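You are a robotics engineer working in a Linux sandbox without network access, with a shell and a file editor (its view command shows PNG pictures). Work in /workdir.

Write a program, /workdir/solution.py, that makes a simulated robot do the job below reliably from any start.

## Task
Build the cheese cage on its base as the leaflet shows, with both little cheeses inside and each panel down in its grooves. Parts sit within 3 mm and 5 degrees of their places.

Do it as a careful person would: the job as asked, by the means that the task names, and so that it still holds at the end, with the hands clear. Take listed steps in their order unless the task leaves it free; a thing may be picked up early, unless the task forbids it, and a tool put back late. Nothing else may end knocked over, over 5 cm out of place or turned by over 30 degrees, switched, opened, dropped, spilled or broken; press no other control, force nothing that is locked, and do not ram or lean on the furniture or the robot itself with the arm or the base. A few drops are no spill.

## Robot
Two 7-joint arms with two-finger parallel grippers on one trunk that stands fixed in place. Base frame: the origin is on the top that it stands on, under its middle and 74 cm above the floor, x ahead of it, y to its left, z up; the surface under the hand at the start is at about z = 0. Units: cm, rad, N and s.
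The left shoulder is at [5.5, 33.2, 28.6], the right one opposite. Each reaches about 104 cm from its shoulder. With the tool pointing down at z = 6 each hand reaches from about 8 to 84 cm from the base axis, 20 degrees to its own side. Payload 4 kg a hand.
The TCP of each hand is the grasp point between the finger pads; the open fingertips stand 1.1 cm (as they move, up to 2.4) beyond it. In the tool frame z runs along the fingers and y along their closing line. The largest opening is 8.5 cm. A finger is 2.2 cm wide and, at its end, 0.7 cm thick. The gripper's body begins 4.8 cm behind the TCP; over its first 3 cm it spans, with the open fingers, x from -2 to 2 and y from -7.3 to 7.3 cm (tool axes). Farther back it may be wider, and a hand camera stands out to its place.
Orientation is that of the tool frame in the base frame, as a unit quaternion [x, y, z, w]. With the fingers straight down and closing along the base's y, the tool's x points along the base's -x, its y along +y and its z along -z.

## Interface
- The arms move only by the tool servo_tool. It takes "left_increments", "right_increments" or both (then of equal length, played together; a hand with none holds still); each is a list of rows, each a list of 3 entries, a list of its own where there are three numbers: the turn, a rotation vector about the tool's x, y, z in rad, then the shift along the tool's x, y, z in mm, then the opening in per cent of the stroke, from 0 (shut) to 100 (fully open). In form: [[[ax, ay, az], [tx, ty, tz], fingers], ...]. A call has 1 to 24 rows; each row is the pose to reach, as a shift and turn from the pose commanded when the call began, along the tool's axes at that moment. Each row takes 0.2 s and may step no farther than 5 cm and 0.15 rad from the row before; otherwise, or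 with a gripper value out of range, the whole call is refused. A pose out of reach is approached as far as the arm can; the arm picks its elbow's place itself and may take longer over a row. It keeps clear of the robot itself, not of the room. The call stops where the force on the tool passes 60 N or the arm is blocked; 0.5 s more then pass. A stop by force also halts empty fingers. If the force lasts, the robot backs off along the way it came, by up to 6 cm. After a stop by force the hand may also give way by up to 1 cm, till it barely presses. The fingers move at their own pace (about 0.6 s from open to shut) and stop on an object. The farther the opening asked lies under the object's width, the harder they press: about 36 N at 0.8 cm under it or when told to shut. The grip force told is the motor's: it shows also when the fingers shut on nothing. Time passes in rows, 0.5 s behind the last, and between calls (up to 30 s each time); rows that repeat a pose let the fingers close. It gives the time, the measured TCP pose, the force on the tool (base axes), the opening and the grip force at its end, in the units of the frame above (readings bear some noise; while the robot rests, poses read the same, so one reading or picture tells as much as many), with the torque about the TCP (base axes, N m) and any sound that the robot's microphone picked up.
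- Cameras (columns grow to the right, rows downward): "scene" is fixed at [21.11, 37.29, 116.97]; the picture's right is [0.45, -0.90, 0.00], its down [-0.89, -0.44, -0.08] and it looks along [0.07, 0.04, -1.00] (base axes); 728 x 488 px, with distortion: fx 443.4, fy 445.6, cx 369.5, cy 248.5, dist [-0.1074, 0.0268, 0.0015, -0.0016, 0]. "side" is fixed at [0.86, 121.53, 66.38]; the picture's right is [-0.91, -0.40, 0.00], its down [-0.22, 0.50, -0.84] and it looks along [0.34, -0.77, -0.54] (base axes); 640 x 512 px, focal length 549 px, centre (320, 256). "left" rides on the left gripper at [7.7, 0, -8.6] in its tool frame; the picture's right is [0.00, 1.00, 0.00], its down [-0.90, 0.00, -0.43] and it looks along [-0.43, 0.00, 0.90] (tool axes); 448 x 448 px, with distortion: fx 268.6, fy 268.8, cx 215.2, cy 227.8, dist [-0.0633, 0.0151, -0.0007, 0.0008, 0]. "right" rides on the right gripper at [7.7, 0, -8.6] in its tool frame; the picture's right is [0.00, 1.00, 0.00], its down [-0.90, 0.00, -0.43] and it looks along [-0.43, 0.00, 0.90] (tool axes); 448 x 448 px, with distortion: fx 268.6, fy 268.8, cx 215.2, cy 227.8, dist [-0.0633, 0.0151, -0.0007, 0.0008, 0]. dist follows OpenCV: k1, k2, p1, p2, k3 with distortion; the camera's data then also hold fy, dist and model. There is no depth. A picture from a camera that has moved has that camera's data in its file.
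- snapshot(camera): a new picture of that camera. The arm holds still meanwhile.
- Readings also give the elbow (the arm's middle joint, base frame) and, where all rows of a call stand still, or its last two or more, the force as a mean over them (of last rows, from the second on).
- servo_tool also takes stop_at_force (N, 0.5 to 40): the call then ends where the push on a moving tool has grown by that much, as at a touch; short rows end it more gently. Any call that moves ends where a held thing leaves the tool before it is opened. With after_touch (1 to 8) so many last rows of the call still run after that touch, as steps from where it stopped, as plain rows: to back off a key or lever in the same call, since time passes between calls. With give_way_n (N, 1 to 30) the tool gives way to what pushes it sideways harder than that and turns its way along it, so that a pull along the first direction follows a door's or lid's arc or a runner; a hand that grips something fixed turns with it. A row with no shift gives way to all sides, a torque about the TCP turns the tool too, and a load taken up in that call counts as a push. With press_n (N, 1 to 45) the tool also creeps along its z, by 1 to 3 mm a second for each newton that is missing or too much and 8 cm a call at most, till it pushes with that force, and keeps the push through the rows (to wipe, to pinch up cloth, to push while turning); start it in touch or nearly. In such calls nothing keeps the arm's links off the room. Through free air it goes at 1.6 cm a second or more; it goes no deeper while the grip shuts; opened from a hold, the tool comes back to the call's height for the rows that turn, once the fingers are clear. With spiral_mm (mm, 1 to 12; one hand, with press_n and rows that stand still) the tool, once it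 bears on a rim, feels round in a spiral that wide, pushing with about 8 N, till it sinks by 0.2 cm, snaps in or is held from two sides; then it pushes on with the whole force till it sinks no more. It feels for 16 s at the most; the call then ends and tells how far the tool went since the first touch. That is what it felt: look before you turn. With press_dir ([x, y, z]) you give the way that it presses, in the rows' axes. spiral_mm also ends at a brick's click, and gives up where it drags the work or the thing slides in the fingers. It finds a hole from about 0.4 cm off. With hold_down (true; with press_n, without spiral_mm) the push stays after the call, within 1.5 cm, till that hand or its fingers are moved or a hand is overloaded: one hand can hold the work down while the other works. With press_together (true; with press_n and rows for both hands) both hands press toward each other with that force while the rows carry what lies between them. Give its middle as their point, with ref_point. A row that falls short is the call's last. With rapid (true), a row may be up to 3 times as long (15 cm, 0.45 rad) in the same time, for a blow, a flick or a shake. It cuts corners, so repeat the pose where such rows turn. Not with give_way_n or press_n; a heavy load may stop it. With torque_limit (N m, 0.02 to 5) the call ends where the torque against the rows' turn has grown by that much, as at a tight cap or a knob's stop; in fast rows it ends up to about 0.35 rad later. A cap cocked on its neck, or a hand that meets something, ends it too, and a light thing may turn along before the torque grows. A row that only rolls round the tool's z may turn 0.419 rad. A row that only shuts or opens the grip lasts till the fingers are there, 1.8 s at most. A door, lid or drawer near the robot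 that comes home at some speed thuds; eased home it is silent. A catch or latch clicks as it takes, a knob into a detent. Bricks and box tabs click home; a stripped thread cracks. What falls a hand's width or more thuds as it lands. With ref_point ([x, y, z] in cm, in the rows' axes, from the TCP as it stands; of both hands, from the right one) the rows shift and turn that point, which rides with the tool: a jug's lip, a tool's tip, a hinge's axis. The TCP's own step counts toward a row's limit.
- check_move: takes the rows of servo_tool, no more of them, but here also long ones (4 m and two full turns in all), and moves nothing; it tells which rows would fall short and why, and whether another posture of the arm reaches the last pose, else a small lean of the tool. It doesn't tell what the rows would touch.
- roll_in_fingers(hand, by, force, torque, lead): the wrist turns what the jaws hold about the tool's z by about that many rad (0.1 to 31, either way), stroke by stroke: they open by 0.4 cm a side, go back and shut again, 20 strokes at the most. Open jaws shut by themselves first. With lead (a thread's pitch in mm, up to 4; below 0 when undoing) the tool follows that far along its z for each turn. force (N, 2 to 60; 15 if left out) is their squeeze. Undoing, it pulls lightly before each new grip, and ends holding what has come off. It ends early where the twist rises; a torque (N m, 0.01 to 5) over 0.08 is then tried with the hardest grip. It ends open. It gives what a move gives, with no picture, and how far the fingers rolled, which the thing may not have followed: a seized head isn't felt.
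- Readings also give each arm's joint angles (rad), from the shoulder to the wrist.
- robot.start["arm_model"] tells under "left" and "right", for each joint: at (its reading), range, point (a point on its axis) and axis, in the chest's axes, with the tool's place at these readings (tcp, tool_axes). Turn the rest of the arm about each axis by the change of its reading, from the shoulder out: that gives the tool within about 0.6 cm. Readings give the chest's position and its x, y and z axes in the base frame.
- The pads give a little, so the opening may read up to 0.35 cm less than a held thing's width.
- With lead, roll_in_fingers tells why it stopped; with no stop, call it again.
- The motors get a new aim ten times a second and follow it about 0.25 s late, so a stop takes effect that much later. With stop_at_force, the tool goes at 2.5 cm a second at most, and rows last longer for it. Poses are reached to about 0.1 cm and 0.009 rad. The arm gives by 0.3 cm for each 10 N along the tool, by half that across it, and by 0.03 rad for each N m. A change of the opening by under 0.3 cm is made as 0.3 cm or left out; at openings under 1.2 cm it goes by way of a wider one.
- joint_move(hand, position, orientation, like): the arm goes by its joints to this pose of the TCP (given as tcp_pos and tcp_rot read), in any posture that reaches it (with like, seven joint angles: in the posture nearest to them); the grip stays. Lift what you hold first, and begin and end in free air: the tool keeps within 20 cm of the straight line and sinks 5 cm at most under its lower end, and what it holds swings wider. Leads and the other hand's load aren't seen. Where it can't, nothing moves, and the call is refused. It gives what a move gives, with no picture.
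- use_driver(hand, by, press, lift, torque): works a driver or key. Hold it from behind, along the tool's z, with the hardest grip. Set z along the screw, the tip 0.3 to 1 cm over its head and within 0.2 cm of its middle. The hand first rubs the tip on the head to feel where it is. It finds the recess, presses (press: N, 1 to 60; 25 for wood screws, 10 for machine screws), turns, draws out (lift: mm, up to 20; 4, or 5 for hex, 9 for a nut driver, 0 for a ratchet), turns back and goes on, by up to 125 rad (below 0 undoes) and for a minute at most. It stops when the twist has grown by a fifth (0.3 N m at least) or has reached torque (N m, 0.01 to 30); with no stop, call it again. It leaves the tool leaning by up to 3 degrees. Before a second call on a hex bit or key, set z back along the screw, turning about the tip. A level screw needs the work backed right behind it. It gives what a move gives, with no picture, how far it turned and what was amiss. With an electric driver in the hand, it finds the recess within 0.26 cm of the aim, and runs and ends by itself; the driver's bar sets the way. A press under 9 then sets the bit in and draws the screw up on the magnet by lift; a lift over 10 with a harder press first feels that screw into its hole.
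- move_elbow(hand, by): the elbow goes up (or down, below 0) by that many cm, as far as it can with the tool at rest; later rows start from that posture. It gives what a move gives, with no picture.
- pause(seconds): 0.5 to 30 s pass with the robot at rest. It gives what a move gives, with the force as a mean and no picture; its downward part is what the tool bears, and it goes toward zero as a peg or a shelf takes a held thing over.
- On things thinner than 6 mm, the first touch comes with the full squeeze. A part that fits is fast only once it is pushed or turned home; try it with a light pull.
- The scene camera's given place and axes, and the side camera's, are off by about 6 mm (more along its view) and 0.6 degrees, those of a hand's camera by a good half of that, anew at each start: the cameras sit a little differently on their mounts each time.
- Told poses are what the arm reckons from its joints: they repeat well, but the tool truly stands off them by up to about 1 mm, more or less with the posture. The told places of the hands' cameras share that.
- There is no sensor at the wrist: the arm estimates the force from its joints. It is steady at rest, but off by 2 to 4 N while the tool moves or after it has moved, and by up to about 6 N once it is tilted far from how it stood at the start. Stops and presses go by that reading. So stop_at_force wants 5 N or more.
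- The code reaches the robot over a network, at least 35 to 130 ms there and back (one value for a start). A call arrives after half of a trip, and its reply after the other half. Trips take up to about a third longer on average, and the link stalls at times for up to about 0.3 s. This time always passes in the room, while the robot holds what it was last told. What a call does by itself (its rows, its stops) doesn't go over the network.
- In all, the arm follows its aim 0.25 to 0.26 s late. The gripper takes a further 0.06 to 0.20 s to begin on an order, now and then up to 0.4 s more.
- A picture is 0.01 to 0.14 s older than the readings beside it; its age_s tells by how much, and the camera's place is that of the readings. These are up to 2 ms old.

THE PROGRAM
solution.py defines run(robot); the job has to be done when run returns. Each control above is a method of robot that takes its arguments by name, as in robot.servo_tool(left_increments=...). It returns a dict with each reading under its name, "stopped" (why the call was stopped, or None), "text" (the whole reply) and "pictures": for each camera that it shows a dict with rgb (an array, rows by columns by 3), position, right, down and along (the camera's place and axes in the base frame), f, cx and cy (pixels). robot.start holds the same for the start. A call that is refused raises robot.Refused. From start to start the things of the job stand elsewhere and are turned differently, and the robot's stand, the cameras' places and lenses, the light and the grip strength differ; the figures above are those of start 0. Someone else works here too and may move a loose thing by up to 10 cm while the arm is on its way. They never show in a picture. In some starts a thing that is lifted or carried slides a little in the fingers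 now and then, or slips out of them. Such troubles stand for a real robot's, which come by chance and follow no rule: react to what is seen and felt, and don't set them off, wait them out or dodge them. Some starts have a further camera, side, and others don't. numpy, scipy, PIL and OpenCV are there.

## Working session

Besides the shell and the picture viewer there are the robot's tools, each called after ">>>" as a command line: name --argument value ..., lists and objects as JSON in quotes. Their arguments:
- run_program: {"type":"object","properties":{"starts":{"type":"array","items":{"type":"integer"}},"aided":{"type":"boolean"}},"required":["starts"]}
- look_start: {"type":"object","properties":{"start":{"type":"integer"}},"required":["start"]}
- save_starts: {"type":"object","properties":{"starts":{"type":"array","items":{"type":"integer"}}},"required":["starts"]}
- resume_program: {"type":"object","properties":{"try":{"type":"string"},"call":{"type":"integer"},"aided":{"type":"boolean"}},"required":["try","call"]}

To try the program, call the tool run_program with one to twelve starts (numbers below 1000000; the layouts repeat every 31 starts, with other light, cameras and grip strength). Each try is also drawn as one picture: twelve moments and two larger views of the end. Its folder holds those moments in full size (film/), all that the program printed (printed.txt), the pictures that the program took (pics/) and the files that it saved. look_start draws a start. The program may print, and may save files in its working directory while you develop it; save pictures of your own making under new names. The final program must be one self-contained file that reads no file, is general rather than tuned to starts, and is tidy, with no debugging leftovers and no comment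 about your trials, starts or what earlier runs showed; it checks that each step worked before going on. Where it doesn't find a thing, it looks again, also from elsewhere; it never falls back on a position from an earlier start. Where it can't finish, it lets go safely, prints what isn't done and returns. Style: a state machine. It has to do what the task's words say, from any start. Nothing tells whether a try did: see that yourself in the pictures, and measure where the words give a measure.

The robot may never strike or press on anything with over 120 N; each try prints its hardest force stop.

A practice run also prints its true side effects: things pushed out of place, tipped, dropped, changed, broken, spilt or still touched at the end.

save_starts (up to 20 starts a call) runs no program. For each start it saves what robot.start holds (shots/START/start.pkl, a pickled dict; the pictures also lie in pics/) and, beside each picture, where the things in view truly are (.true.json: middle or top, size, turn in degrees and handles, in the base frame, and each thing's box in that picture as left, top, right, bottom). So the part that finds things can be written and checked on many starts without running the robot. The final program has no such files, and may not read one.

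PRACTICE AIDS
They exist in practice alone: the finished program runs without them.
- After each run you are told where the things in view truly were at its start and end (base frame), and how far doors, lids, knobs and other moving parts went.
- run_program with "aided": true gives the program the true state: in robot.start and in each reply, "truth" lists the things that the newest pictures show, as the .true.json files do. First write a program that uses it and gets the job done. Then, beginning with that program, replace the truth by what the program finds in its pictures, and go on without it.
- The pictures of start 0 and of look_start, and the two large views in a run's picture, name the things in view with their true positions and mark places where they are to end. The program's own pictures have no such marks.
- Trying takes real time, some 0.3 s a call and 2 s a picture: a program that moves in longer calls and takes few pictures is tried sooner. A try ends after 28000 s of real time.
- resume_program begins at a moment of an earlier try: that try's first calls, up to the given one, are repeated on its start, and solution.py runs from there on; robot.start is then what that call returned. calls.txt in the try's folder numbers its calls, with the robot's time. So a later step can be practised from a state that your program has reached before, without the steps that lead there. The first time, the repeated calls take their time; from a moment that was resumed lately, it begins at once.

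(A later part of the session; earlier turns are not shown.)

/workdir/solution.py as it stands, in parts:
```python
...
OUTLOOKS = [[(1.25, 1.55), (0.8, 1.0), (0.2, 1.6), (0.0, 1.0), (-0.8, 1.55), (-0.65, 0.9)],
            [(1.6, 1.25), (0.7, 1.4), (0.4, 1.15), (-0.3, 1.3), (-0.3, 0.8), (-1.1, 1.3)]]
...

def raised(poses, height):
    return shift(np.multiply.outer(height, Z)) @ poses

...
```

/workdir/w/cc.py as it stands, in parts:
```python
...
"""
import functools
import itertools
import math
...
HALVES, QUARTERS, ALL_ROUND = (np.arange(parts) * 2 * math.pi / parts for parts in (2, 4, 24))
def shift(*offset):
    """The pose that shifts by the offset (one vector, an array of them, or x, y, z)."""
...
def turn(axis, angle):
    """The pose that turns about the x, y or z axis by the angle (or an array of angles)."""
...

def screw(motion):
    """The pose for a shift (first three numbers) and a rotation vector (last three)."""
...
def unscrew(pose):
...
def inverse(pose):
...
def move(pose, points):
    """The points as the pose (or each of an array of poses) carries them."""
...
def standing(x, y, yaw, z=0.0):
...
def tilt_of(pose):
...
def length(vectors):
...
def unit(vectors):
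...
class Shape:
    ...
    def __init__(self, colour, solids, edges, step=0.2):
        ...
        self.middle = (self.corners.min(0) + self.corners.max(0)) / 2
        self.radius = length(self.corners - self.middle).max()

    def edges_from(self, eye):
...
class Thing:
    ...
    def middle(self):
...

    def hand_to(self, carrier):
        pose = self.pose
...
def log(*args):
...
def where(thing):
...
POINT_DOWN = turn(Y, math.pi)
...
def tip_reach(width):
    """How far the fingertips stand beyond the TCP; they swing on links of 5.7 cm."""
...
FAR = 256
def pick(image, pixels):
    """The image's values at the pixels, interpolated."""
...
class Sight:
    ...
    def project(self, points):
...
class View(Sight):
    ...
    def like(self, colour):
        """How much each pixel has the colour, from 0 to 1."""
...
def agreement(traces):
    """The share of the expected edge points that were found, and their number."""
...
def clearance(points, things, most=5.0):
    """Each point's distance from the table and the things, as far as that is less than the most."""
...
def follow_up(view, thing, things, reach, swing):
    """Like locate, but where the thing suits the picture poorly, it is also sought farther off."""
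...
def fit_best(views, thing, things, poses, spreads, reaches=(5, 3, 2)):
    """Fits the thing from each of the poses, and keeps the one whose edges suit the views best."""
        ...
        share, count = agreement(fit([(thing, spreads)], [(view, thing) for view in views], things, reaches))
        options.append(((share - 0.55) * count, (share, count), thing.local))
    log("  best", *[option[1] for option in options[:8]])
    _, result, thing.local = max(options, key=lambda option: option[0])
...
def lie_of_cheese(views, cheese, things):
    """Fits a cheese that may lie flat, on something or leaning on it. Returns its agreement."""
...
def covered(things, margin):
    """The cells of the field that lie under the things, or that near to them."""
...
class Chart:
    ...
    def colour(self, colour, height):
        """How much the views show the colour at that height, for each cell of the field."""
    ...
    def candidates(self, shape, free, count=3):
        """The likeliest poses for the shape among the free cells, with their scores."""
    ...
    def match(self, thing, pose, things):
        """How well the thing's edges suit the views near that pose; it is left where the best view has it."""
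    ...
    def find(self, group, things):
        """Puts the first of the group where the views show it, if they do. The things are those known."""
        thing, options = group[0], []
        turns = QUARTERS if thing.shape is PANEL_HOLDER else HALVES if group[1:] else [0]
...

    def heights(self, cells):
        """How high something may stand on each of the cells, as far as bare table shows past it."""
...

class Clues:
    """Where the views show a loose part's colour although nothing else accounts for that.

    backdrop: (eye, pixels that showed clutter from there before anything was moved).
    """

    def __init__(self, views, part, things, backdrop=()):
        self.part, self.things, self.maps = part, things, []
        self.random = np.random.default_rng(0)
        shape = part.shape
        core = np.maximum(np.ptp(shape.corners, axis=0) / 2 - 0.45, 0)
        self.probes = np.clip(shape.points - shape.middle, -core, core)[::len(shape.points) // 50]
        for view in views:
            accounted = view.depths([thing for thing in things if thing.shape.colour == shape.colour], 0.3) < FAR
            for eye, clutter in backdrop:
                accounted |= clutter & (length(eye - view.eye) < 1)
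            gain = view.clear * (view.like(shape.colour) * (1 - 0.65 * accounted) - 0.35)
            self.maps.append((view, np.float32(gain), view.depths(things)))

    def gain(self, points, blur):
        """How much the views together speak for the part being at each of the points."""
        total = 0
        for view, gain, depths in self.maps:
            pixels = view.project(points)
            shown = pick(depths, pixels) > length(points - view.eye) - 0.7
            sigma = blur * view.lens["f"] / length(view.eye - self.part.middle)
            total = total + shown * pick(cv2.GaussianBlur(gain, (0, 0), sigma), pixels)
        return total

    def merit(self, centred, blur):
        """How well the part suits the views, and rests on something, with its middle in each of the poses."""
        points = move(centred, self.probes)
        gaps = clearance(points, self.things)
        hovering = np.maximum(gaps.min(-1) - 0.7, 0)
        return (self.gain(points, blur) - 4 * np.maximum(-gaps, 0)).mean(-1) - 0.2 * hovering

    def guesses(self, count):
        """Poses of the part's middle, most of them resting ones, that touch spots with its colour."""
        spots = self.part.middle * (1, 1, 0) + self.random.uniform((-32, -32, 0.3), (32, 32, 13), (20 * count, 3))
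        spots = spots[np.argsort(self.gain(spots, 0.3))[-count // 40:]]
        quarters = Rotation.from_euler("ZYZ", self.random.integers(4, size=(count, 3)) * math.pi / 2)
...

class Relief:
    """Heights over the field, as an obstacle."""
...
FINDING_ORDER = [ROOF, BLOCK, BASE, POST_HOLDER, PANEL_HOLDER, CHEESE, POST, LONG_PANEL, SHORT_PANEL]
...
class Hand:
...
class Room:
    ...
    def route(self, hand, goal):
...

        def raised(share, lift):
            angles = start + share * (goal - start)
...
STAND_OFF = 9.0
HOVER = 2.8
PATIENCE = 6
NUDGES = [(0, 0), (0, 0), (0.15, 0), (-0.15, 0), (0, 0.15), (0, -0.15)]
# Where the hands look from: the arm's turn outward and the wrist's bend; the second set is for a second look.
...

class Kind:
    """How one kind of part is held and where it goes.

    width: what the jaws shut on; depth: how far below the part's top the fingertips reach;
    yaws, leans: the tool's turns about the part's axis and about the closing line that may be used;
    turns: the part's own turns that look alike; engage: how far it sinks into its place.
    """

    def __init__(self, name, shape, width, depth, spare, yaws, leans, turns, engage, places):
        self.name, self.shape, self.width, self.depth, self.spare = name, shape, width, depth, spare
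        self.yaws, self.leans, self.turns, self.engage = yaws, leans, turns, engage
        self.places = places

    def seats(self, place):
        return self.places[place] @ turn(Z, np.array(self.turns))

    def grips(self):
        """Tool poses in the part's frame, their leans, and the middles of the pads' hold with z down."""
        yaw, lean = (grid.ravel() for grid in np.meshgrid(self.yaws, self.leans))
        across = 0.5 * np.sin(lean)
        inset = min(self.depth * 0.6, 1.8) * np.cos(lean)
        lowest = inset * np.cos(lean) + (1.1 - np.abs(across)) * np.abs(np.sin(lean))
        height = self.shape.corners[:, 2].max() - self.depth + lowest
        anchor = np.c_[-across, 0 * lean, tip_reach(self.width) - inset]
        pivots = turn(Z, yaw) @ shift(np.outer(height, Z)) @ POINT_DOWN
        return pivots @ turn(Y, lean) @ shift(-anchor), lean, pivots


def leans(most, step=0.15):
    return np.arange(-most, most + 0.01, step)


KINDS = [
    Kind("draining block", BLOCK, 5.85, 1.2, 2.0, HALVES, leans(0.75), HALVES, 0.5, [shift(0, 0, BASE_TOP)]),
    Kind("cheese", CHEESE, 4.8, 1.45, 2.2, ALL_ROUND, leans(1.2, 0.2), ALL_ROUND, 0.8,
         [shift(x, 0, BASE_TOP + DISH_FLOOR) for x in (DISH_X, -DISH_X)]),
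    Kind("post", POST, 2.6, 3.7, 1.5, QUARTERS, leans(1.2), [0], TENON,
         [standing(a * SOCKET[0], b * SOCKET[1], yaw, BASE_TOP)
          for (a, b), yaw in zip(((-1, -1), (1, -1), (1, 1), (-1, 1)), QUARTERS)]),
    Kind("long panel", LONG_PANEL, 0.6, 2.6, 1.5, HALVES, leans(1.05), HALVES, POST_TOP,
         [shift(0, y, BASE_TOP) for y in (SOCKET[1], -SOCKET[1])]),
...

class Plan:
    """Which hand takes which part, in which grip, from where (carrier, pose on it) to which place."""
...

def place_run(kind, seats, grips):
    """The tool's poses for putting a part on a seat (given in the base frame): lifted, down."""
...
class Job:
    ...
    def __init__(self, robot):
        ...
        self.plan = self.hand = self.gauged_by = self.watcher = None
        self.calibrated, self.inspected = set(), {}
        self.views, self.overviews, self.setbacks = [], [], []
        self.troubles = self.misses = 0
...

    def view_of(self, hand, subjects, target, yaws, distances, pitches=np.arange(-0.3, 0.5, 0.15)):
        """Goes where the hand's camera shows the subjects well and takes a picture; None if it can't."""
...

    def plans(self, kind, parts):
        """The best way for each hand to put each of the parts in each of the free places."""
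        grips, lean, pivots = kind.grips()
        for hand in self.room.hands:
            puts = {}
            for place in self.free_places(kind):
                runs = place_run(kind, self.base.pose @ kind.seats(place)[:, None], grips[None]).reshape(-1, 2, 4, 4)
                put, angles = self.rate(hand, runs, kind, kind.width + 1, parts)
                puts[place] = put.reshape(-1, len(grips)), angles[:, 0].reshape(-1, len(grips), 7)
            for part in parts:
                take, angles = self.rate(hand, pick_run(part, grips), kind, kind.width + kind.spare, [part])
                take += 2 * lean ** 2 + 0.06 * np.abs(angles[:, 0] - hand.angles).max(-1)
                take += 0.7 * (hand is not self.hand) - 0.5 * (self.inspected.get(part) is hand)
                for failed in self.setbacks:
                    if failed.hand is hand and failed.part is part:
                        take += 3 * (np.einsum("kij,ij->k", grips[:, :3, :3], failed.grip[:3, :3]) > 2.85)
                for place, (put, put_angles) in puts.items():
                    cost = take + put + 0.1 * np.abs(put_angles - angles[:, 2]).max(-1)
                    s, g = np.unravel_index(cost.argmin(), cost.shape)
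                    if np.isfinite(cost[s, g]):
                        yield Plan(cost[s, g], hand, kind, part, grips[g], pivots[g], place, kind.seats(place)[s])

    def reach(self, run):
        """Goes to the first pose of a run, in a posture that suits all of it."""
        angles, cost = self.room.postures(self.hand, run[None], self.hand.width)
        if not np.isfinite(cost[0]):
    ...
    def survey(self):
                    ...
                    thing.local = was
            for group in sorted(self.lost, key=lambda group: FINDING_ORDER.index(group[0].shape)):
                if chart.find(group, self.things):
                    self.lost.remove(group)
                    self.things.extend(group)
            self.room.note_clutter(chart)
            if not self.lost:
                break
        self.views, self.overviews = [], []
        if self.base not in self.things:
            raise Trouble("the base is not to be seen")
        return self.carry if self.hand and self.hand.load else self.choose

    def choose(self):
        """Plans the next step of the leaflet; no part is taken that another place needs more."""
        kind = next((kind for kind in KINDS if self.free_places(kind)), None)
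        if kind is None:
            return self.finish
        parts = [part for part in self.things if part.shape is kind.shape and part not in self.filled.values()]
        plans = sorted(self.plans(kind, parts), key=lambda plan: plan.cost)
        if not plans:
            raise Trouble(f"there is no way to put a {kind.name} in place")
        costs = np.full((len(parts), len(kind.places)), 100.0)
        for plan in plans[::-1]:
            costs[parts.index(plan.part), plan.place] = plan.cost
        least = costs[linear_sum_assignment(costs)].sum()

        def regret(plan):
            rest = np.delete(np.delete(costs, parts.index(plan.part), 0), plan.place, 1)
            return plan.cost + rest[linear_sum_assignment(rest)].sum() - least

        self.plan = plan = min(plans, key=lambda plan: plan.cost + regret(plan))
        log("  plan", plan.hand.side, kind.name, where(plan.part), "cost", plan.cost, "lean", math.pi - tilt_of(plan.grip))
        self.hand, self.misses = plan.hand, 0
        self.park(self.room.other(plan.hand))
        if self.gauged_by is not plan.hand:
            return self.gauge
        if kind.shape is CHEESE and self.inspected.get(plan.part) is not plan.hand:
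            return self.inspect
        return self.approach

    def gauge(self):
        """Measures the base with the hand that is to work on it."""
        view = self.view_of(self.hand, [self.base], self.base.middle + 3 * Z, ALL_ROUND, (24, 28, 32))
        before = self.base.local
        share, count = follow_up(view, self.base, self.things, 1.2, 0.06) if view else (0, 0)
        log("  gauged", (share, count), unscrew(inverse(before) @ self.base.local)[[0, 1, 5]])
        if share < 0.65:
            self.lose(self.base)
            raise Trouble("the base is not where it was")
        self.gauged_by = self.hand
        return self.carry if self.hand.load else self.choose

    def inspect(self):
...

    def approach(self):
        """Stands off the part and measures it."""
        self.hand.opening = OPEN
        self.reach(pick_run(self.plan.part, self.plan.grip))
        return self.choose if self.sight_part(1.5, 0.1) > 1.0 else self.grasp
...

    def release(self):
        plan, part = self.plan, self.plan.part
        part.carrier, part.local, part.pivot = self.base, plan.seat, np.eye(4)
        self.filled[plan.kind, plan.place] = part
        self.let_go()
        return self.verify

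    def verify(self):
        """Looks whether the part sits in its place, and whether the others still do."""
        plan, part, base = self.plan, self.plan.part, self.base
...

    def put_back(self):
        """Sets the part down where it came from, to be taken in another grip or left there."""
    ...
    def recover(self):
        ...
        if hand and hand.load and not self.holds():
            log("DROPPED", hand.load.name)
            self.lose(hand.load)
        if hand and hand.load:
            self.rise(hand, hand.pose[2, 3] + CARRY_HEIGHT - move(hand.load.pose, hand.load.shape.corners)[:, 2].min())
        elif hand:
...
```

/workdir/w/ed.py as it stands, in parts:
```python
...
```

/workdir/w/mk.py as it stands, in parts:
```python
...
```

View /workdir/w/a.png

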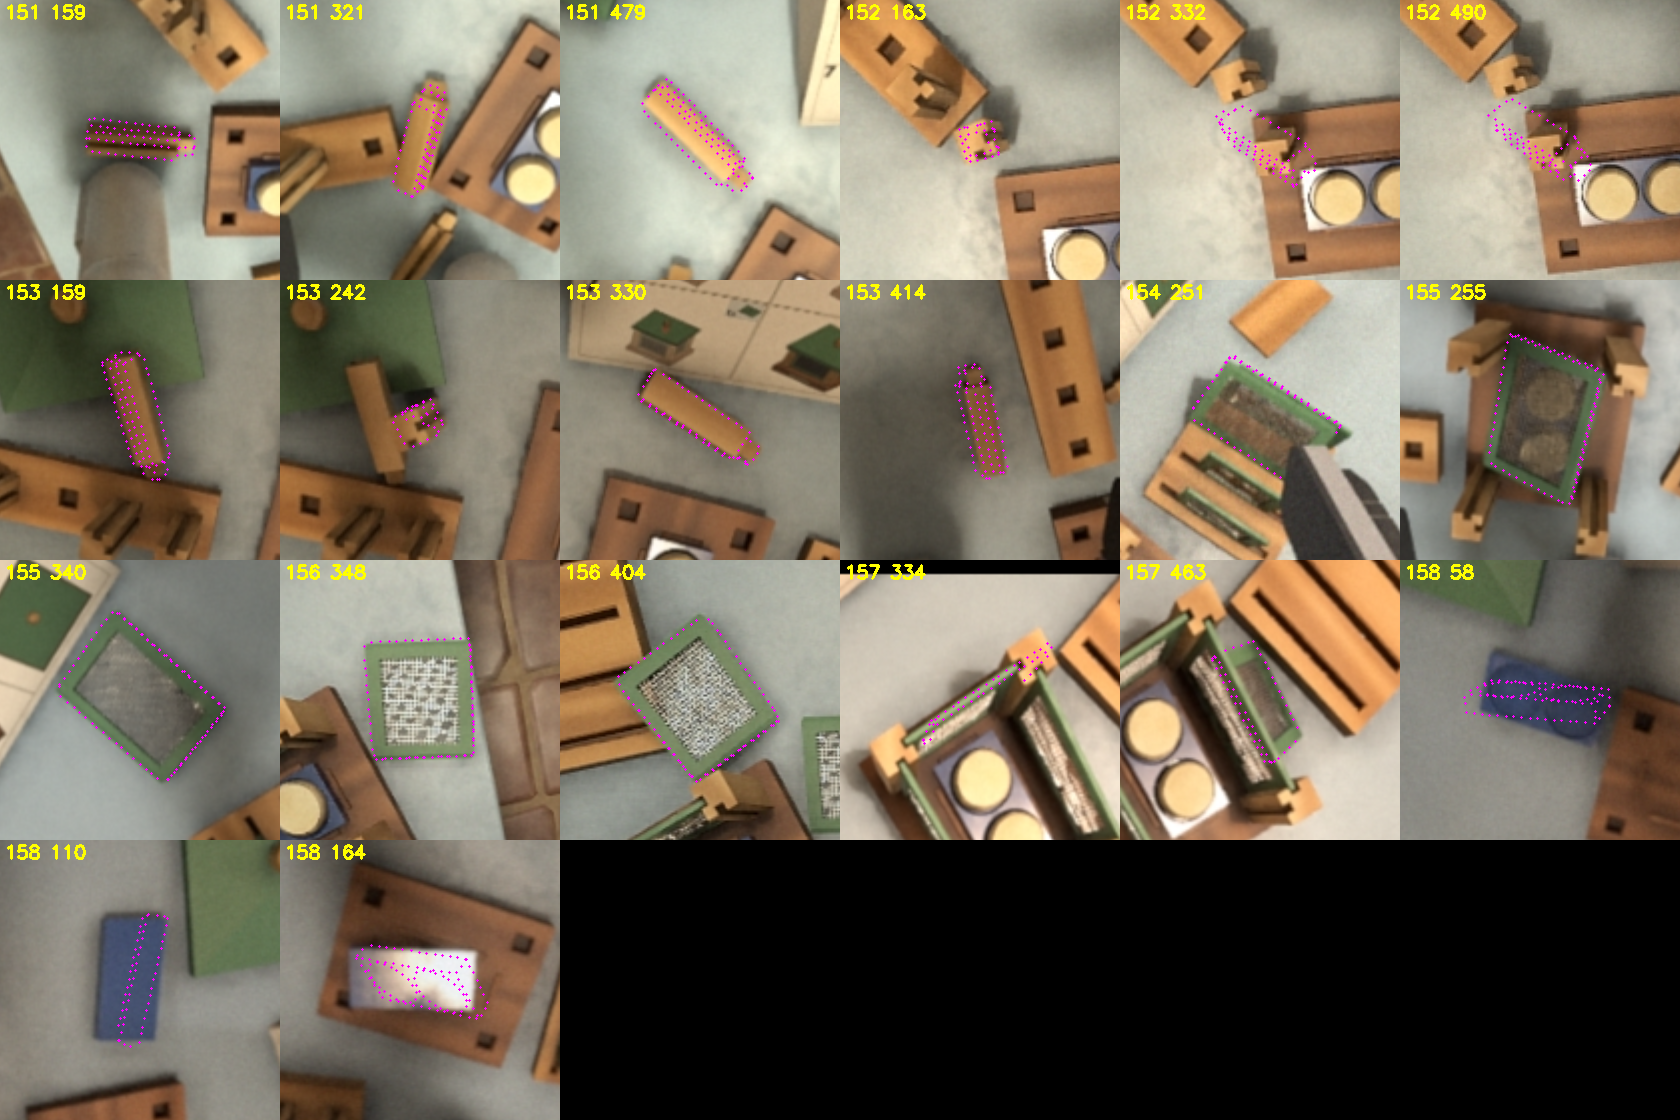

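```bash
cd /workdir/w; cp -r src src_v2; python3 - <<'E'
from ed import *
cut('50','class Clues:','class Relief:','''class Clues:
    """Where the views show a fallen part's colour although nothing else accounts for that.

    backdrop: pairs of an eye and the pixels that showed clutter from there before anything was moved.
    Poses that are called centred are those of the part's middle.
    """

    def __init__(self, views, part, things, backdrop=()):
        self.part, self.things, self.maps = part, [thing for thing in things if thing is not part], []
        self.random = np.random.default_rng(int(1000 * length(part.middle)))
        shape = part.shape
        core = np.maximum(shape.size / 2 - 0.45, 0)
        self.probes = np.clip(shape.points - shape.middle, -core, core)[::len(shape.points) // 50]
        for view in views:
            alike = [thing for thing in self.things if thing.shape.colour == shape.colour]
            accounted = view.depths(alike, 0.3) < FAR
            for eye, clutter in backdrop:
                accounted |= clutter & (length(eye - view.eye) < 1)
            gain = view.clear * (view.like(shape.colour) * (1 - 0.65 * accounted) - 0.35)
            self.maps.append((view, np.float32(gain), view.depths(self.things)))

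    def gains(self, points, blur):
        """How much each view speaks for the part being at each of the points."""
        for view, gain, depths in self.maps:
            pixels = view.project(points)
            shown = pick(depths, pixels) > length(points - view.eye) - 0.7
            sigma = blur * view.lens["f"] / length(view.eye - self.part.middle)
            yield view, shown * pick(cv2.GaussianBlur(gain, (0, 0), sigma), pixels)

    def merit(self, centred, blur):
        """How well the part suits the views, and rests on something, in each of the poses."""
        points, faces = move(centred, self.probes), unit(1 / self.part.shape.size)
        gaps = clearance(points, self.things)
        merit = -3 * np.maximum(-gaps, 0).mean(-1) - 0.15 * np.maximum(gaps.min(-1) - 0.7, 0)
        for view, gain in self.gains(points, blur):
            sights = np.einsum("...i,...ij", unit(centred[..., :3, 3] - view.eye), centred[..., :3, :3])
            merit += gain.mean(-1) * np.sqrt(np.abs(sights) @ faces)
        return merit

    def guesses(self, reach, count):
        """Centred poses, half of them resting ones, that touch spots with the part's colour."""
        spots = self.random.uniform((-reach, -reach, 0.3), (reach, reach, 14), (20 * count, 3))
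        spots += self.part.middle * (1, 1, 0)
        spots = spots[np.argsort(sum(gain for _, gain in self.gains(spots, 0.3)))[-count // 20:]]
        tilts = Rotation.from_rotvec(self.random.normal(size=(count, 3)) * self.random.choice([0, 0.4], (count, 1)))
        poses = shift(self.random.choice(spots, count)) @ turn(Z, self.random.uniform(0, 2 * math.pi, count))
        poses[:, :3, :3] = poses[:, :3, :3] @ tilts.as_matrix()
        return poses @ self.random.choice(SQUARE_TURNS, count) @ shift(-self.random.choice(self.probes, count))

    def refine(self, centred, spreads):
        """Varies each pose by ever smaller amounts, keeping what suits better. Gives them sorted, with merits."""
        for spread in spreads:
            size = (len(centred), 24, 6)
            steps = spread * self.random.normal(size=size) * self.random.random(size)
            steps[:, 0] = 0
            varied = centred[:, None] @ shift(steps[..., :3])
            twists = Rotation.from_rotvec(steps[..., 3:].reshape(-1, 3) * 1.5 / self.part.shape.radius)
            varied[..., :3, :3] = varied[..., :3, :3] @ twists.as_matrix().reshape(-1, 24, 3, 3)
            merits = self.merit(varied, 0.1 + 0.3 * spread)
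            centred = varied[np.arange(len(centred)), merits.argmax(1)]
        order = np.argsort(-merits.max(1))
        return centred[order], merits.max(1)[order]

    def hunt(self, reach):
        """The likeliest centred poses within that reach of where the part was last known, and their merits."""
        centred = self.guesses(reach, 12000)
        merits = np.concatenate([self.merit(some, 0.6) for some in np.array_split(centred, 12)])
        centred, _ = self.refine(centred[np.argsort(-merits)[:60]], np.geomspace(2.5, 1, 10))
        return self.refine(centred[:20], np.geomspace(1.2, 0.2, 20))


def lie_of_part(views, part, things, likely):
    """Fits a part that may lie anyhow, or in one of the likely poses. Returns its agreement."""
    shape, poses = part.shape, [pose for pose in likely if length(move(pose, part.shape.middle) - part.middle)[()] < 12]
    part.pivot = shift(shape.middle)
    centred, merits = Clues(views, part, things).hunt(7)
    log("  near hunt", merits[:4])
    alike = SQUARE_TURNS[np.abs(np.abs(SQUARE_TURNS[:, :3, :3]) @ shape.size - shape.size).max(1) < 0.6]
    twists = turn(Z, np.array([0, 0.5, -0.5] if shape is POST else [0]))
    poses += list((centred[:2, None, None] @ twists[:, None] @ alike @ shift(-shape.middle)).reshape(-1, 4, 4))
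    share, count = fit_best(views, part, things, poses, (0.3, 0.3, 0.3, 0.08, 0.08, 0.08), (7, 5, 3, 2))
    part.pivot = inverse(part.local) @ shift(part.middle)
    return share * (count > 20)


''')
sub('50','length(move(pose, part.shape.middle) - part.middle)[()] < 12]','length(move(pose, part.shape.middle) - part.middle) < 12]')
sub('50','options.append(((share - 0.55) * count, (share, count), thing.local))','options.append(((share - 0.55) * count + 2 * thing.pose[2, 2], (share, count), thing.local))')
sub('50','''    log("  best", *[option[1] for option in options[:8]])''','''    if len(options) > 1: log("  best", *[option[1] for option in sorted(options, key=lambda o: -o[0])[:6]])''')
sub('10','''        self.radius = length(self.corners - self.middle).max()
''','''        self.size, self.radius = np.ptp(self.corners, axis=0), length(self.corners - self.middle).max()
''')
sub('10','''def screw(motion):''','''SQUARE_TURNS = np.array([turn(Z, yaw) @ side for yaw in QUARTERS
                         for side in (*turn(X, QUARTERS), *turn(Y, QUARTERS[1::2]))])


def screw(motion):''')
cut('70','class Kind:','def raised(','''class Kind:
    """How one kind of part is held and where it goes.

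    width: what the jaws shut on; spare: how much wider they open; depth: how far below the part's top they reach;
    yaws, lean: the tool's turns about the part's axis, and its most about the closing line;
    asides: how far off the part's axis the pads may hold it; turns: the part's own turns that look alike;
    flips: whether it looks alike upside down; engage: how far it sinks into its place.
    """

    def __init__(self, name, shape, places, engage, width, spare, depth, yaws, lean, turns, asides=(), flips=False):
        self.name, self.shape, self.places, self.engage = name, shape, places, engage
        self.width, self.spare, self.depth, self.turns = width, spare, depth, turn(Z, np.array(turns))
        self.flips = shift(shape.middle) @ turn(X, HALVES[:1 + flips]) @ shift(-shape.middle)
        leans = 0.15 * np.arange(-round(lean / 0.15), round(lean / 0.15) + 1)
        yaw, lean, aside = (grid.ravel() for grid in np.meshgrid(yaws, leans, (0, *asides)))
        across, inset = 0.5 * np.sin(lean), min(0.6 * depth, 1.8) * np.cos(lean)
        lowest = inset * np.cos(lean) + (1.1 - np.abs(across)) * np.abs(np.sin(lean))
        height = shape.corners[:, 2].max() - depth + lowest
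        # In the part's frame: the middles of the pads' hold with z down, and the tool's poses.
        self.pivots = turn(Z, yaw) @ shift(np.c_[aside, 0 * aside, height]) @ POINT_DOWN
        self.grips = self.pivots @ turn(Y, lean) @ shift(np.c_[across, 0 * lean, inset - tip_reach(width)])
        self.grip_costs = 2 * lean ** 2 + 0.3 * np.abs(aside) + 1.5 * (aside != 0)

    def seats(self, place):
        return self.places[place] @ self.turns


def panel_kind(name, shape, places, asides):
    return Kind(name, shape, places, engage=POST_TOP, width=0.6, spare=1.5, depth=2.6,
                yaws=HALVES, lean=1.05, turns=HALVES, asides=asides, flips=True)


# In the leaflet's order.
KINDS = [
    Kind("draining block", BLOCK, [shift(0, 0, BASE_TOP)], engage=0.5, width=5.85, spare=2.0, depth=1.2,
         yaws=HALVES, lean=0.75, turns=HALVES),
    Kind("cheese", CHEESE, [shift(x, 0, BASE_TOP + DISH_FLOOR) for x in (DISH_X, -DISH_X)], engage=0.8,
         width=4.8, spare=2.2, depth=1.45, yaws=ALL_ROUND, lean=1.2, turns=ALL_ROUND, flips=True),
    Kind("post", POST, [standing(a * SOCKET[0], b * SOCKET[1], yaw, BASE_TOP)
                        for (a, b), yaw in zip(((-1, -1), (1, -1), (1, 1), (-1, 1)), QUARTERS)], engage=TENON,
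         width=2.6, spare=1.5, depth=3.7, yaws=QUARTERS, lean=1.35, turns=[0], asides=(0.9, -0.9)),
    panel_kind("long panel", LONG_PANEL, [shift(0, y, BASE_TOP) for y in (SOCKET[1], -SOCKET[1])], (2, -2, 4, -4)),
    panel_kind("short panel", SHORT_PANEL, [standing(x, 0, math.pi / 2, BASE_TOP) for x in (SOCKET[0], -SOCKET[0])],
               (2, -2)),
    Kind("roof", ROOF, [shift(0, 0, BASE_TOP + POST_TOP - ROOF_RIM)], engage=ROOF_RIM, width=2.6, spare=2.5, depth=2.0,
         yaws=ALL_ROUND, lean=0.6, turns=HALVES),
]


''')
cut('70','class Plan:','def place_run(','''@dataclasses.dataclass
class Plan:
    """Which hand takes which part (which way up, in which grip, from which carrier and pose on it) to which place."""
    cost: float
    hand: Hand
    kind: Kind
    part: Thing
    origin: tuple
    grip: np.ndarray
    pivot: np.ndarray
    place: int
    seat: np.ndarray


def pick_run(shape, pose, grips):
    """The tool's poses for taking a part: standing off, gripping, lifted."""
    at = pose @ grips
    lift = CARRY_HEIGHT - move(pose, shape.corners)[:, 2].min()
    return np.stack([at @ shift(-STAND_OFF * Z), at, raised(at, max(lift, 3))], -3)


''')
sub('10','import functools\n','import dataclasses\nimport functools\n')
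cut('70','    def plans(self','    def reach(','''    def plans(self, kind, parts):
        """The best way for each hand to put each of the parts in each of the free places."""
        grips = kind.grips
        for hand in self.room.hands:
            puts = {}
            for place in self.free_places(kind):
                runs = place_run(kind, self.base.pose @ kind.seats(place)[:, None], grips[None]).reshape(-1, 2, 4, 4)
                put, angles = self.rate(hand, runs, kind, kind.width + 1, parts)
                puts[place] = put.reshape(-1, len(grips)), angles[:, 0].reshape(-1, len(grips), 7)
            for part, flip in itertools.product(parts, kind.flips):
                runs = pick_run(kind.shape, part.pose @ flip, grips)
                take, angles = self.rate(hand, runs, kind, kind.width + kind.spare, [part])
                take += kind.grip_costs + 0.06 * np.abs(angles[:, 0] - hand.angles).max(-1)
                take += 0.7 * (hand is not self.hand) - 0.5 * (self.inspected.get(part) is hand)
                for failed in self.setbacks:
                    if failed.hand is hand and failed.part is part:
                        take += 3 * (np.einsum("kij,ij->k", grips[:, :3, :3], failed.grip[:3, :3]) > 2.85)
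                for place, (put, put_angles) in puts.items():
                    cost = take + put + 0.1 * np.abs(put_angles - angles[:, 2]).max(-1)
                    s, g = np.unravel_index(cost.argmin(), cost.shape)
                    if np.isfinite(cost[s, g]):
                        yield Plan(cost[s, g], hand, kind, part, (part.carrier, part.local @ flip),
                                   grips[g], kind.pivots[g], place, kind.seats(place)[s])

''')
sub('70','self.reach(pick_run(self.plan.part, self.plan.grip))','self.reach(pick_run(self.plan.kind.shape, self.plan.part.pose, self.plan.grip))')
# survey
cut('70','''            for group in sorted(self.lost, key''','''    def choose(self):''','''            for group in sorted(self.lost, key=lambda group: FINDING_ORDER.index(group[0].shape)):
                if chart.find(group, self.things) or self.find_fallen(group[0]):
                    self.lost.remove(group)
                    self.things.extend(group)
            self.room.note_clutter(chart)
            if not self.lost:
                break
        if self.hand is None:
            self.backdrop = [(view.eye, (view.like("table") < 0.5) & (view.depths(self.things, 0.5) == FAR))
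                             for view in self.views]
        self.views, self.overviews = [], []
        if self.base not in self.things:
            raise Trouble("the base is not to be seen")
        return self.carry if self.hand and self.hand.load else self.choose

''')
sub('70','''    def view_of(self''','''    def find_fallen(self, part):
        """Seeks a part all round where it was lost; where nothing shows, under that spot. It is left to inspect."""
        if part.local is None or not any(part.shape is kind.shape for kind in KINDS):
            return False
        centred, merits = Clues(self.views, part, self.things, self.backdrop).hunt(32)
        log("  hunt", merits[:3], centred[0][:3, 3])
        if merits[0] < 0.25:
            if part in self.fallen:
                return False
            part.local[2, 3] -= part.middle[2] - min(part.middle[2], 7)
        else:
            part.local = centred[0] @ shift(-part.shape.middle)
        self.fallen.add(part)
        return True

    def view_of(self''')
sub('70','''        self.calibrated, self.inspected = set(), {}
        self.views, self.overviews, self.setbacks = [], [], []''','''        self.calibrated, self.fallen, self.inspected = set(), set(), {}
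        self.views, self.overviews, self.backdrop, self.setbacks = [], [], [], []''')
cut('70','    def choose(self):','    def approach(self):','''    def choose(self):
        """Plans the next step of the leaflet: fallen parts first, and none that another place needs more."""
        if self.fallen & set(self.things) - set(self.inspected):
            return self.inspect
        kind = next((kind for kind in KINDS if self.free_places(kind)), None)
        if kind is None:
            return self.finish
        parts = [part for part in self.things if part.shape is kind.shape and part not in self.filled.values()]
        plans = sorted(self.plans(kind, parts), key=lambda plan: plan.cost)
        if not plans:
            raise Trouble(f"there is no way to put a {kind.name} in place")
        costs = np.full((len(parts), len(kind.places)), 100.0)
        for plan in plans[::-1]:
            costs[parts.index(plan.part), plan.place] = plan.cost

        def urgency(plan):
            rest = np.delete(np.delete(costs, parts.index(plan.part), 0), plan.place, 1)
            return 20 * (plan.part in self.fallen) - 2 * plan.cost - rest[linear_sum_assignment(rest)].sum()

        self.plan = plan = max(plans, key=urgency)
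        plan.part.place(plan.origin[1])
        log("  plan", plan.hand.side, kind.name, where(plan.part), "cost", plan.cost, "lean", math.pi - tilt_of(plan.grip), "aside", length(plan.pivot[:2, 3]))
        self.hand, self.misses = plan.hand, 0
        self.park(self.room.other(plan.hand))
        if self.gauged_by is not plan.hand:
            return self.gauge
        if kind.shape is CHEESE and self.inspected.get(plan.part) is not plan.hand:
            return self.inspect
        return self.approach

    def gauge(self):
        """Measures the base with the working hand, and checks the parts on it that may have moved."""
        base, unsure = self.base, [part for part in self.filled.values() if part not in self.inspected]
        view = self.view_of(self.hand, [base] + unsure[-1:], base.middle + 3 * Z, ALL_ROUND, (24, 28, 32))
        before = base.local
        share, count = follow_up(view, base, self.things, 1.2, 0.06) if view else (0, 0)
        log("  gauged", (share, count), unscrew(inverse(before) @ base.local)[[0, 1, 5]])
        if share < 0.5:
            self.lose(base)
            raise Trouble("the base is not where it was")
        self.gauged_by = self.hand
        if self.hand.load:
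            return self.carry
        for place, part in list(self.filled.items()):
            if part in unsure:
                share, count = fit_best([view], part, self.things, [part.local], SEATED)
                log("  seated", part.name, (share, count))
                if share > 0.5 or count < 20:
                    self.inspected[part] = self.hand
                else:
                    print(f"gauge: a {part.name} does not seem to sit in its place")
                    del self.filled[place]
                    part.hand_to(None)
                    self.fallen.add(part)
        return self.choose

    def inspect(self):
        """Finds from two sides how a cheese or a fallen part lies; the latter may also sit in a place."""
        doubtful = [part for part in self.things if part in self.fallen and part not in self.inspected]
        part = doubtful[0] if doubtful else self.plan.part
        hands = sorted(self.room.hands, key=lambda hand: abs(length(hand.chain.shoulder - part.middle) - 50))
        views = next(filter(None, (self.near_views(hand, part) for hand in (hands if doubtful else [self.hand]))), None)
        if views is None:
            raise Trouble(f"the {part.name} can't be seen from near by")
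        kind = next(kind for kind in KINDS if kind.shape is part.shape)
        seats = [(place, self.base.pose @ seat) for place in self.free_places(kind) for seat in kind.seats(place)]
        share = 0 if doubtful else lie_of_cheese(views, part, self.things)
        if share < 0.42:
            likely = [pose for _, pose in seats[::1 + len(seats) // 8]]
            if self.plan.part is part and self.plan.origin[0]:
                likely.append(self.plan.origin[0].pose @ self.plan.origin[1])
            share = lie_of_part(views, part, self.things, likely) - 0.08
            self.fallen.add(part)
        log("  lies", share, where(part))
        if share < 0.42:
            self.lose(part)
            raise Trouble(f"the {part.name} is not where it was")
        self.inspected[part] = self.hand
        for (place, pose), flip in itertools.product(seats, kind.flips):
            off = unscrew(inverse(pose @ shift(kind.shape.middle)) @ part.pose @ flip @ shift(kind.shape.middle))
            if length(off[:3]) < 0.35 and length(off[3:]) < 0.15:
                self.seat(kind, place, part, inverse(self.base.pose) @ pose)
        return self.choose

''')
sub('70','''    def find_fallen(self''','''    def seat(self, kind, place, part, seat):
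        """Notes that the part sits in that place."""
        part.carrier, part.local, part.pivot = self.base, seat, np.eye(4)
        self.filled[kind, place] = part
        self.fallen.discard(part)

    def near_views(self, hand, part):
        """Pictures of a part from two sides, with that hand; none if it can't get there."""
        self.park(self.room.other(hand))
        self.hand, views, size = hand, [], 1.5 * (part.shape.radius - CHEESE.radius)
        for _ in range(2):
            poses = facing(hand, part.middle, ALL_ROUND, np.arange(-1.2, 0.7, 0.2), np.add((17, 22, 28), size))
            eyes = (poses @ hand.mount.local)[:, :3, 3]
            sights = unit(eyes - part.middle)
            costs = 4 * (sights[:, 2] - 0.8) ** 2 + 0.06 * length(eyes - part.middle)
            for view in views:
                costs += 6 * np.maximum(sights @ unit(view.eye - part.middle) - 0.6, 0)
            posture = self.room.viewpoint(hand, [part], poses, costs)
            if posture is None:
                return []
            hand.travel(posture)
            views.append(hand.look())
        return views

    def find_fallen(self''')
cut('70','    def release(self):','    def put_back(self):','''    def release(self):
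        plan = self.plan
        self.seat(plan.kind, plan.place, plan.part, plan.seat)
        self.inspected.pop(plan.part, None)
        self.let_go()
        self.troubles, self.setbacks = 0, []
        return self.gauge

''')
sub('70','''            log("DROPPED", hand.load.name)
            self.lose(hand.load)''','''            log("DROPPED", hand.load.name)
            self.fallen.discard(hand.load)
            self.lose(hand.load)
            self.inspected, self.gauged_by = {}, None''')
sub('70','''HOVER = 2.8
''','''HOVER = 2.8
SEATED = (0.1, 0.1, 0.03, 0.004, 0.004, 0.03)
''')
sub('10','''    def hand_to(self''','''    def place(self, local):
        """Gives it another pose for the same lie, while its pivot stays where it is."""
        self.local, self.pivot = local, inverse(local) @ self.local @ self.pivot

    def hand_to(self''')
cut('50','''        thing, options = group[0], []''','''    def heights(''','''        thing, options, last = group[0], [], group[0].local
        if thing.shape not in FINDING_ORDER[:6]:
            return False
        turns = QUARTERS if thing.shape is PANEL_HOLDER else HALVES if group[1:] else [0]
        for score, pose in self.candidates(thing.shape, self.table & ~covered(things, 0.3)):
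            if score > max([0.25] + [option[1] - 0.25 for option in options]):
                options += [(score + self.match(thing, pose @ turn(Z, angle), things + group), score, thing.local)
                            for angle in turns]
        total, _, thing.local = max(options + [(1.2, 0, last)], key=lambda option: option[0])
        log("  find", thing.name, " ".join("%.2f+%.2f" % (b, a - b) for a, b, _ in options), total > 1.2 and where(thing))
        return total > 1.2

''')
E
grep -n "pivot" src/*.py | grep -v "^src/70.*plan.pivot" | cut -c1-170; grep -h "find drain" ../runs/026_start158/log.txt; grep -h "  cheese " ../runs/02[56]_*/log.txt | awk '{print $2}' | sort | head -8 | tr '\n' ' '
```

```text
src/10_geometry.py:185:        self.pivot = np.eye(4)
src/10_geometry.py:196:        """Gives it another pose for the same lie, while its pivot stays where it is."""
src/10_geometry.py:197:        self.local, self.pivot = local, inverse(local) @ self.local @ self.pivot
src/40_vision.py:181:    unknowns: (thing or mount, how far it may be off along and about the x, y and z of its pivot).
src/40_vision.py:183:    starts = [(item.local @ item.pivot, inverse(item.pivot)) for item, _ in unknowns]
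src/40_vision.py:249:    pivot = leader.pose @ leader.pivot
src/40_vision.py:250:    probes = move(inverse(pivot), probes.reshape(-1, 3))
src/40_vision.py:253:        moved = move(pivot @ some, probes)
src/40_vision.py:261:        travel = length(moved - probes @ pivot[:3, :3].T - pivot[:3, 3]).mean(1)
src/40_vision.py:270:        leader.local = leader.local @ leader.pivot @ motions[scores.argmax()] @ inverse(leader.pivot)
src/50_finding.py:69:    jaws.pivot = mount.local
src/50_finding.py:88:    cheese.pivot, options = shift(CHEESE.middle), []
src/50_finding.py:94:    cheese.pivot = np.eye(4)
src/50_finding.py:109:    """Refits a part in the fingers, where it may have slid down or turned about its pivot between the pads.
src/50_finding.py:115:    part.shape = crosswise(shape, tuple(part.pivot[:3, 1].round(2)))
src/50_finding.py:314:    part.pivot = shift(shape.middle)
src/50_finding.py:321:    part.pivot = inverse(part.local) @ shift(part.middle)
src/70_job.py:34:        self.pivots = turn(Z, yaw) @ shift(np.c_[aside, 0 * aside, height]) @ POINT_DOWN
src/70_job.py:35:        self.grips = self.pivots @ turn(Y, lean) @ shift(np.c_[across, 0 * lean, inset - tip_reach(width)])
src/70_job.py:77:    pivot: np.ndarray
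src/70_job.py:130:        thing.pivot = np.eye(4)
src/70_job.py:174:        part.carrier, part.local, part.pivot = self.base, seat, np.eye(4)
src/70_job.py:260:                                   grips[g], kind.pivots[g], place, kind.seats(place)[s])
src/70_job.py:314:        log("  held", self.hand.width, share, unscrew(inverse(inverse(self.plan.grip) @ part.pivot) @ part.local @ part.pivot)[[0, 2, 4, 5]],
src/70_job.py:331:        moved = unscrew(inverse(before @ part.pivot) @ part.local @ part.pivot) * (share > 0.55 and count > 15)
src/70_job.py:332:        part.local = before @ part.pivot @ screw(moved * (1, 0, 1, 0, 1, 0)) @ inverse(part.pivot)
src/70_job.py:625:        part.carrier, part.local, part.pivot = carrier, local, np.eye(4)
  find draining block 0.88+0.77 [32.03 73.78  0.9 ] 87 t0
  find draining block 0.53+0.75 0.35+0.34 [35.52 56.72  0.9 ] 82 t0
  find draining block 0.70+0.55 [35.88 61.29  0.9 ] 73 t0
  find draining block  False
  find draining block  False
  find draining block  False
  find draining block  False
  find draining block  False
  find draining block  False
  find draining block  False
  find draining block  False
0.39 0.72 0.74 0.74 0.74 0.77 0.77 0.79 
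```

```bash
cd /workdir/w; python3 - <<'E'
from ed import *
cut('70','    def find_fallen(self','    def view_of(self','''    def find_fallen(self, part, last_look):
        """Seeks a part all round where it was lost. If nothing shows at the last look, it may be under that spot."""
        if part.local is None or not kind_of(part):
            return False
        centred, merits = Clues(self.views, part, self.things, self.backdrop).hunt(32)
        log("  hunt", merits[:3], centred[0][:3, 3])
        if merits[0] > 0.25:
            part.local = centred[0] @ shift(-part.shape.middle)
        elif last_look:
            part.local = raised(part.local, min(7 - part.middle[2], 0))
        self.fallen.add(part)
        return merits[0] > 0.25 or last_look

''')
sub('70','self.find_fallen(group[0]):','self.find_fallen(group[0], outlooks is OUTLOOKS[-1]):')
sub('70','''def raised(poses''','''def kind_of(thing):
    return next((kind for kind in KINDS if kind.shape is thing.shape), None)


def raised(poses''')
sub('70','            self.fallen.discard(hand.load)\n','            self.fallen.add(hand.load)\n')
cut('70','    def gauge(self):','    def approach(self):','''    def gauge(self):
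        """Measures the base with the working hand, and checks the parts on it that are new or may have moved."""
        base, hand = self.base, self.hand
        unsure = {place: part for place, part in self.filled.items() if part not in self.inspected and not hand.load}
        view = self.view_of(hand, [base, *unsure.values()][:2], base.middle + 3 * Z, ALL_ROUND, (24, 28, 32))
        if view is None:
            raise Trouble("the base can't be seen from near by")
        before = base.local
        base_share, count = follow_up(view, base, self.things, 1.2, 0.06)
        log("  gauged", (base_share, count), unscrew(inverse(before) @ base.local)[[0, 1, 5]])
        for place, part in unsure.items():
            share, count = fit_best([view], part, self.things, [part.local], SEATED)
            log("  seated", part.name, (share, count))
            if share < 0.5 and count > 20:
                print(f"gauge: a {part.name} does not seem to sit in its place")
                del self.filled[place]
                part.hand_to(None)
                self.fallen.add(part)
                self.gauged_by = None
                return self.inspect
            self.inspected[part] = hand
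        if base_share < 0.6:
            self.lose(base)
            raise Trouble("the base is not where it was")
        self.gauged_by = hand
        return self.carry if hand.load else self.choose

    def inspect(self):
        """Finds from two sides how a cheese or a fallen part lies; the latter may also sit in a place."""
        doubtful = [part for part in self.things if part in self.fallen and part not in self.inspected]
        part = doubtful[0] if doubtful else self.plan.part
        kind = kind_of(part)
        hands = sorted(self.room.hands, key=lambda hand: abs(length(hand.chain.shoulder - part.middle) - 50))
        views = next(filter(None, (self.near_views(hand, part) for hand in (hands if doubtful else [self.hand]))), None)
        if views is None:
            raise Trouble(f"the {part.name} can't be seen from near by")
        share = lie_of_cheese(views, part, self.things) if kind.shape is CHEESE else 0
        if share < 0.6:
            likely = [self.base.pose @ kind.places[place] for place in self.free_places(kind)]
            if self.plan.part is part and self.plan.origin[0]:
                likely.append(self.plan.origin[0].pose @ self.plan.origin[1])
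            share = lie_of_part(views, part, self.things, likely)
        log("  lies", share, where(part))
        if share < 0.5:
            self.lose(part)
            raise Trouble(f"the {part.name} is not where it was")
        self.inspected[part] = self.hand
        middle = shift(kind.shape.middle)
        for place in self.free_places(kind):
            for seat, flip in itertools.product(kind.seats(place), kind.flips):
                off = unscrew(inverse(self.base.pose @ seat @ middle) @ part.pose @ flip @ middle)
                if length(off[:3]) < 0.35 and length(off[3:]) < 0.2:
                    self.seat(kind, place, part, seat)
        return self.choose

''')
cut('50','def lie_of_part(','class Relief:','''def lie_of_part(views, part, things, likely):
    """Fits a part that may lie anyhow, perhaps in one of the likely poses. Returns its agreement."""
    shape, last = part.shape, part.local
    part.pivot = shift(shape.middle)
    likely = [pose @ part.pivot for pose in likely if length(move(pose, shape.middle) - part.middle) < 9]
    centred, merits = Clues(views, part, things).hunt(7)
    log("  near hunt", merits[:4])
    twists = turn(Z, np.array([0, 0.5, -0.5] if shape is POST else [0]))
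    alike = SQUARE_TURNS[np.abs(np.abs(SQUARE_TURNS[:, :3, :3]) @ shape.size - shape.size).max(1) < 0.6]
    centred = np.array([*likely, *centred[0] @ twists, *centred[1] @ twists])
    poses = (centred[:, None] @ alike @ inverse(part.pivot)).reshape(-1, 4, 4)
    share, count = fit_best(views, part, things, poses, (0.3, 0.3, 0.3, 0.08, 0.08, 0.08), (7, 5, 3, 2))
    if share < 0.5 or count < 20:
        part.local, share = last, 0
    part.pivot = inverse(part.local) @ shift(part.middle)
    return share


''')
E
python3 mk.py 'DROPS={151:{4:(.1,0),6:(.5,.1),8:(.9,.05)},152:{4:(.7,.1),6:(.05,.05),8:(1,0),10:(.4,0)},153:{4:(.2,.1),6:(.6,0),8:(.8,.15),10:(1,.1)},154:{8:(.05,0),10:(.5,0)},155:{8:(.9,.05)},157:{10:(1,0),11:(.4,.1)},159:{1:(.9,.05),3:(.5,.3),5:(.95,.4),15:(.6,.05)},160:{2:(.3,.6),4:(1,.1),6:(.1,.2),8:(.95,.1),16:(1,.05)}}'; python3 undef.py ../solution.py; python3 t29.py 18 3 17
```

```text
undefined {'RESUME': 2081, 'HOOK': 2087}
unused ['BLOCK_TOP', 'CHEESE_RADIUS', 'CHEESE_TOP', 'DROPS', 'POST_HALF', 'persistent_id', 'persistent_load', 'sys']
18 15 l1.3/0.45 l0.8/0.30 l1.1/0.45 l0.2/0.15 l0.5/0.30 l1.2/0.60 l4.2/1.05 l0.6/0.30 l0.6/0.30 l0.5/0.15 l3.0/0.75 l0.4/0.30
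3 15 l1.3/0.45 l0.7/0.30 l1.4/0.60 l0.1/0.00 l0.3/0.30 l0.5/0.15 l2.4/0.75 l0.4/0.15 l0.9/0.45 l0.4/0.30 l0.4/0.30 l0.2/0.15
17 15 r1.1/0.15 l2.2/0.75 r3.0/0.90 r0.2/0.00 r0.4/0.15 r0.8/0.45 l1.1/0.00 r1.3/0.30 r1.2/0.60 r0.3/0.00 r0.2/0.00 r0.3/0.00
```

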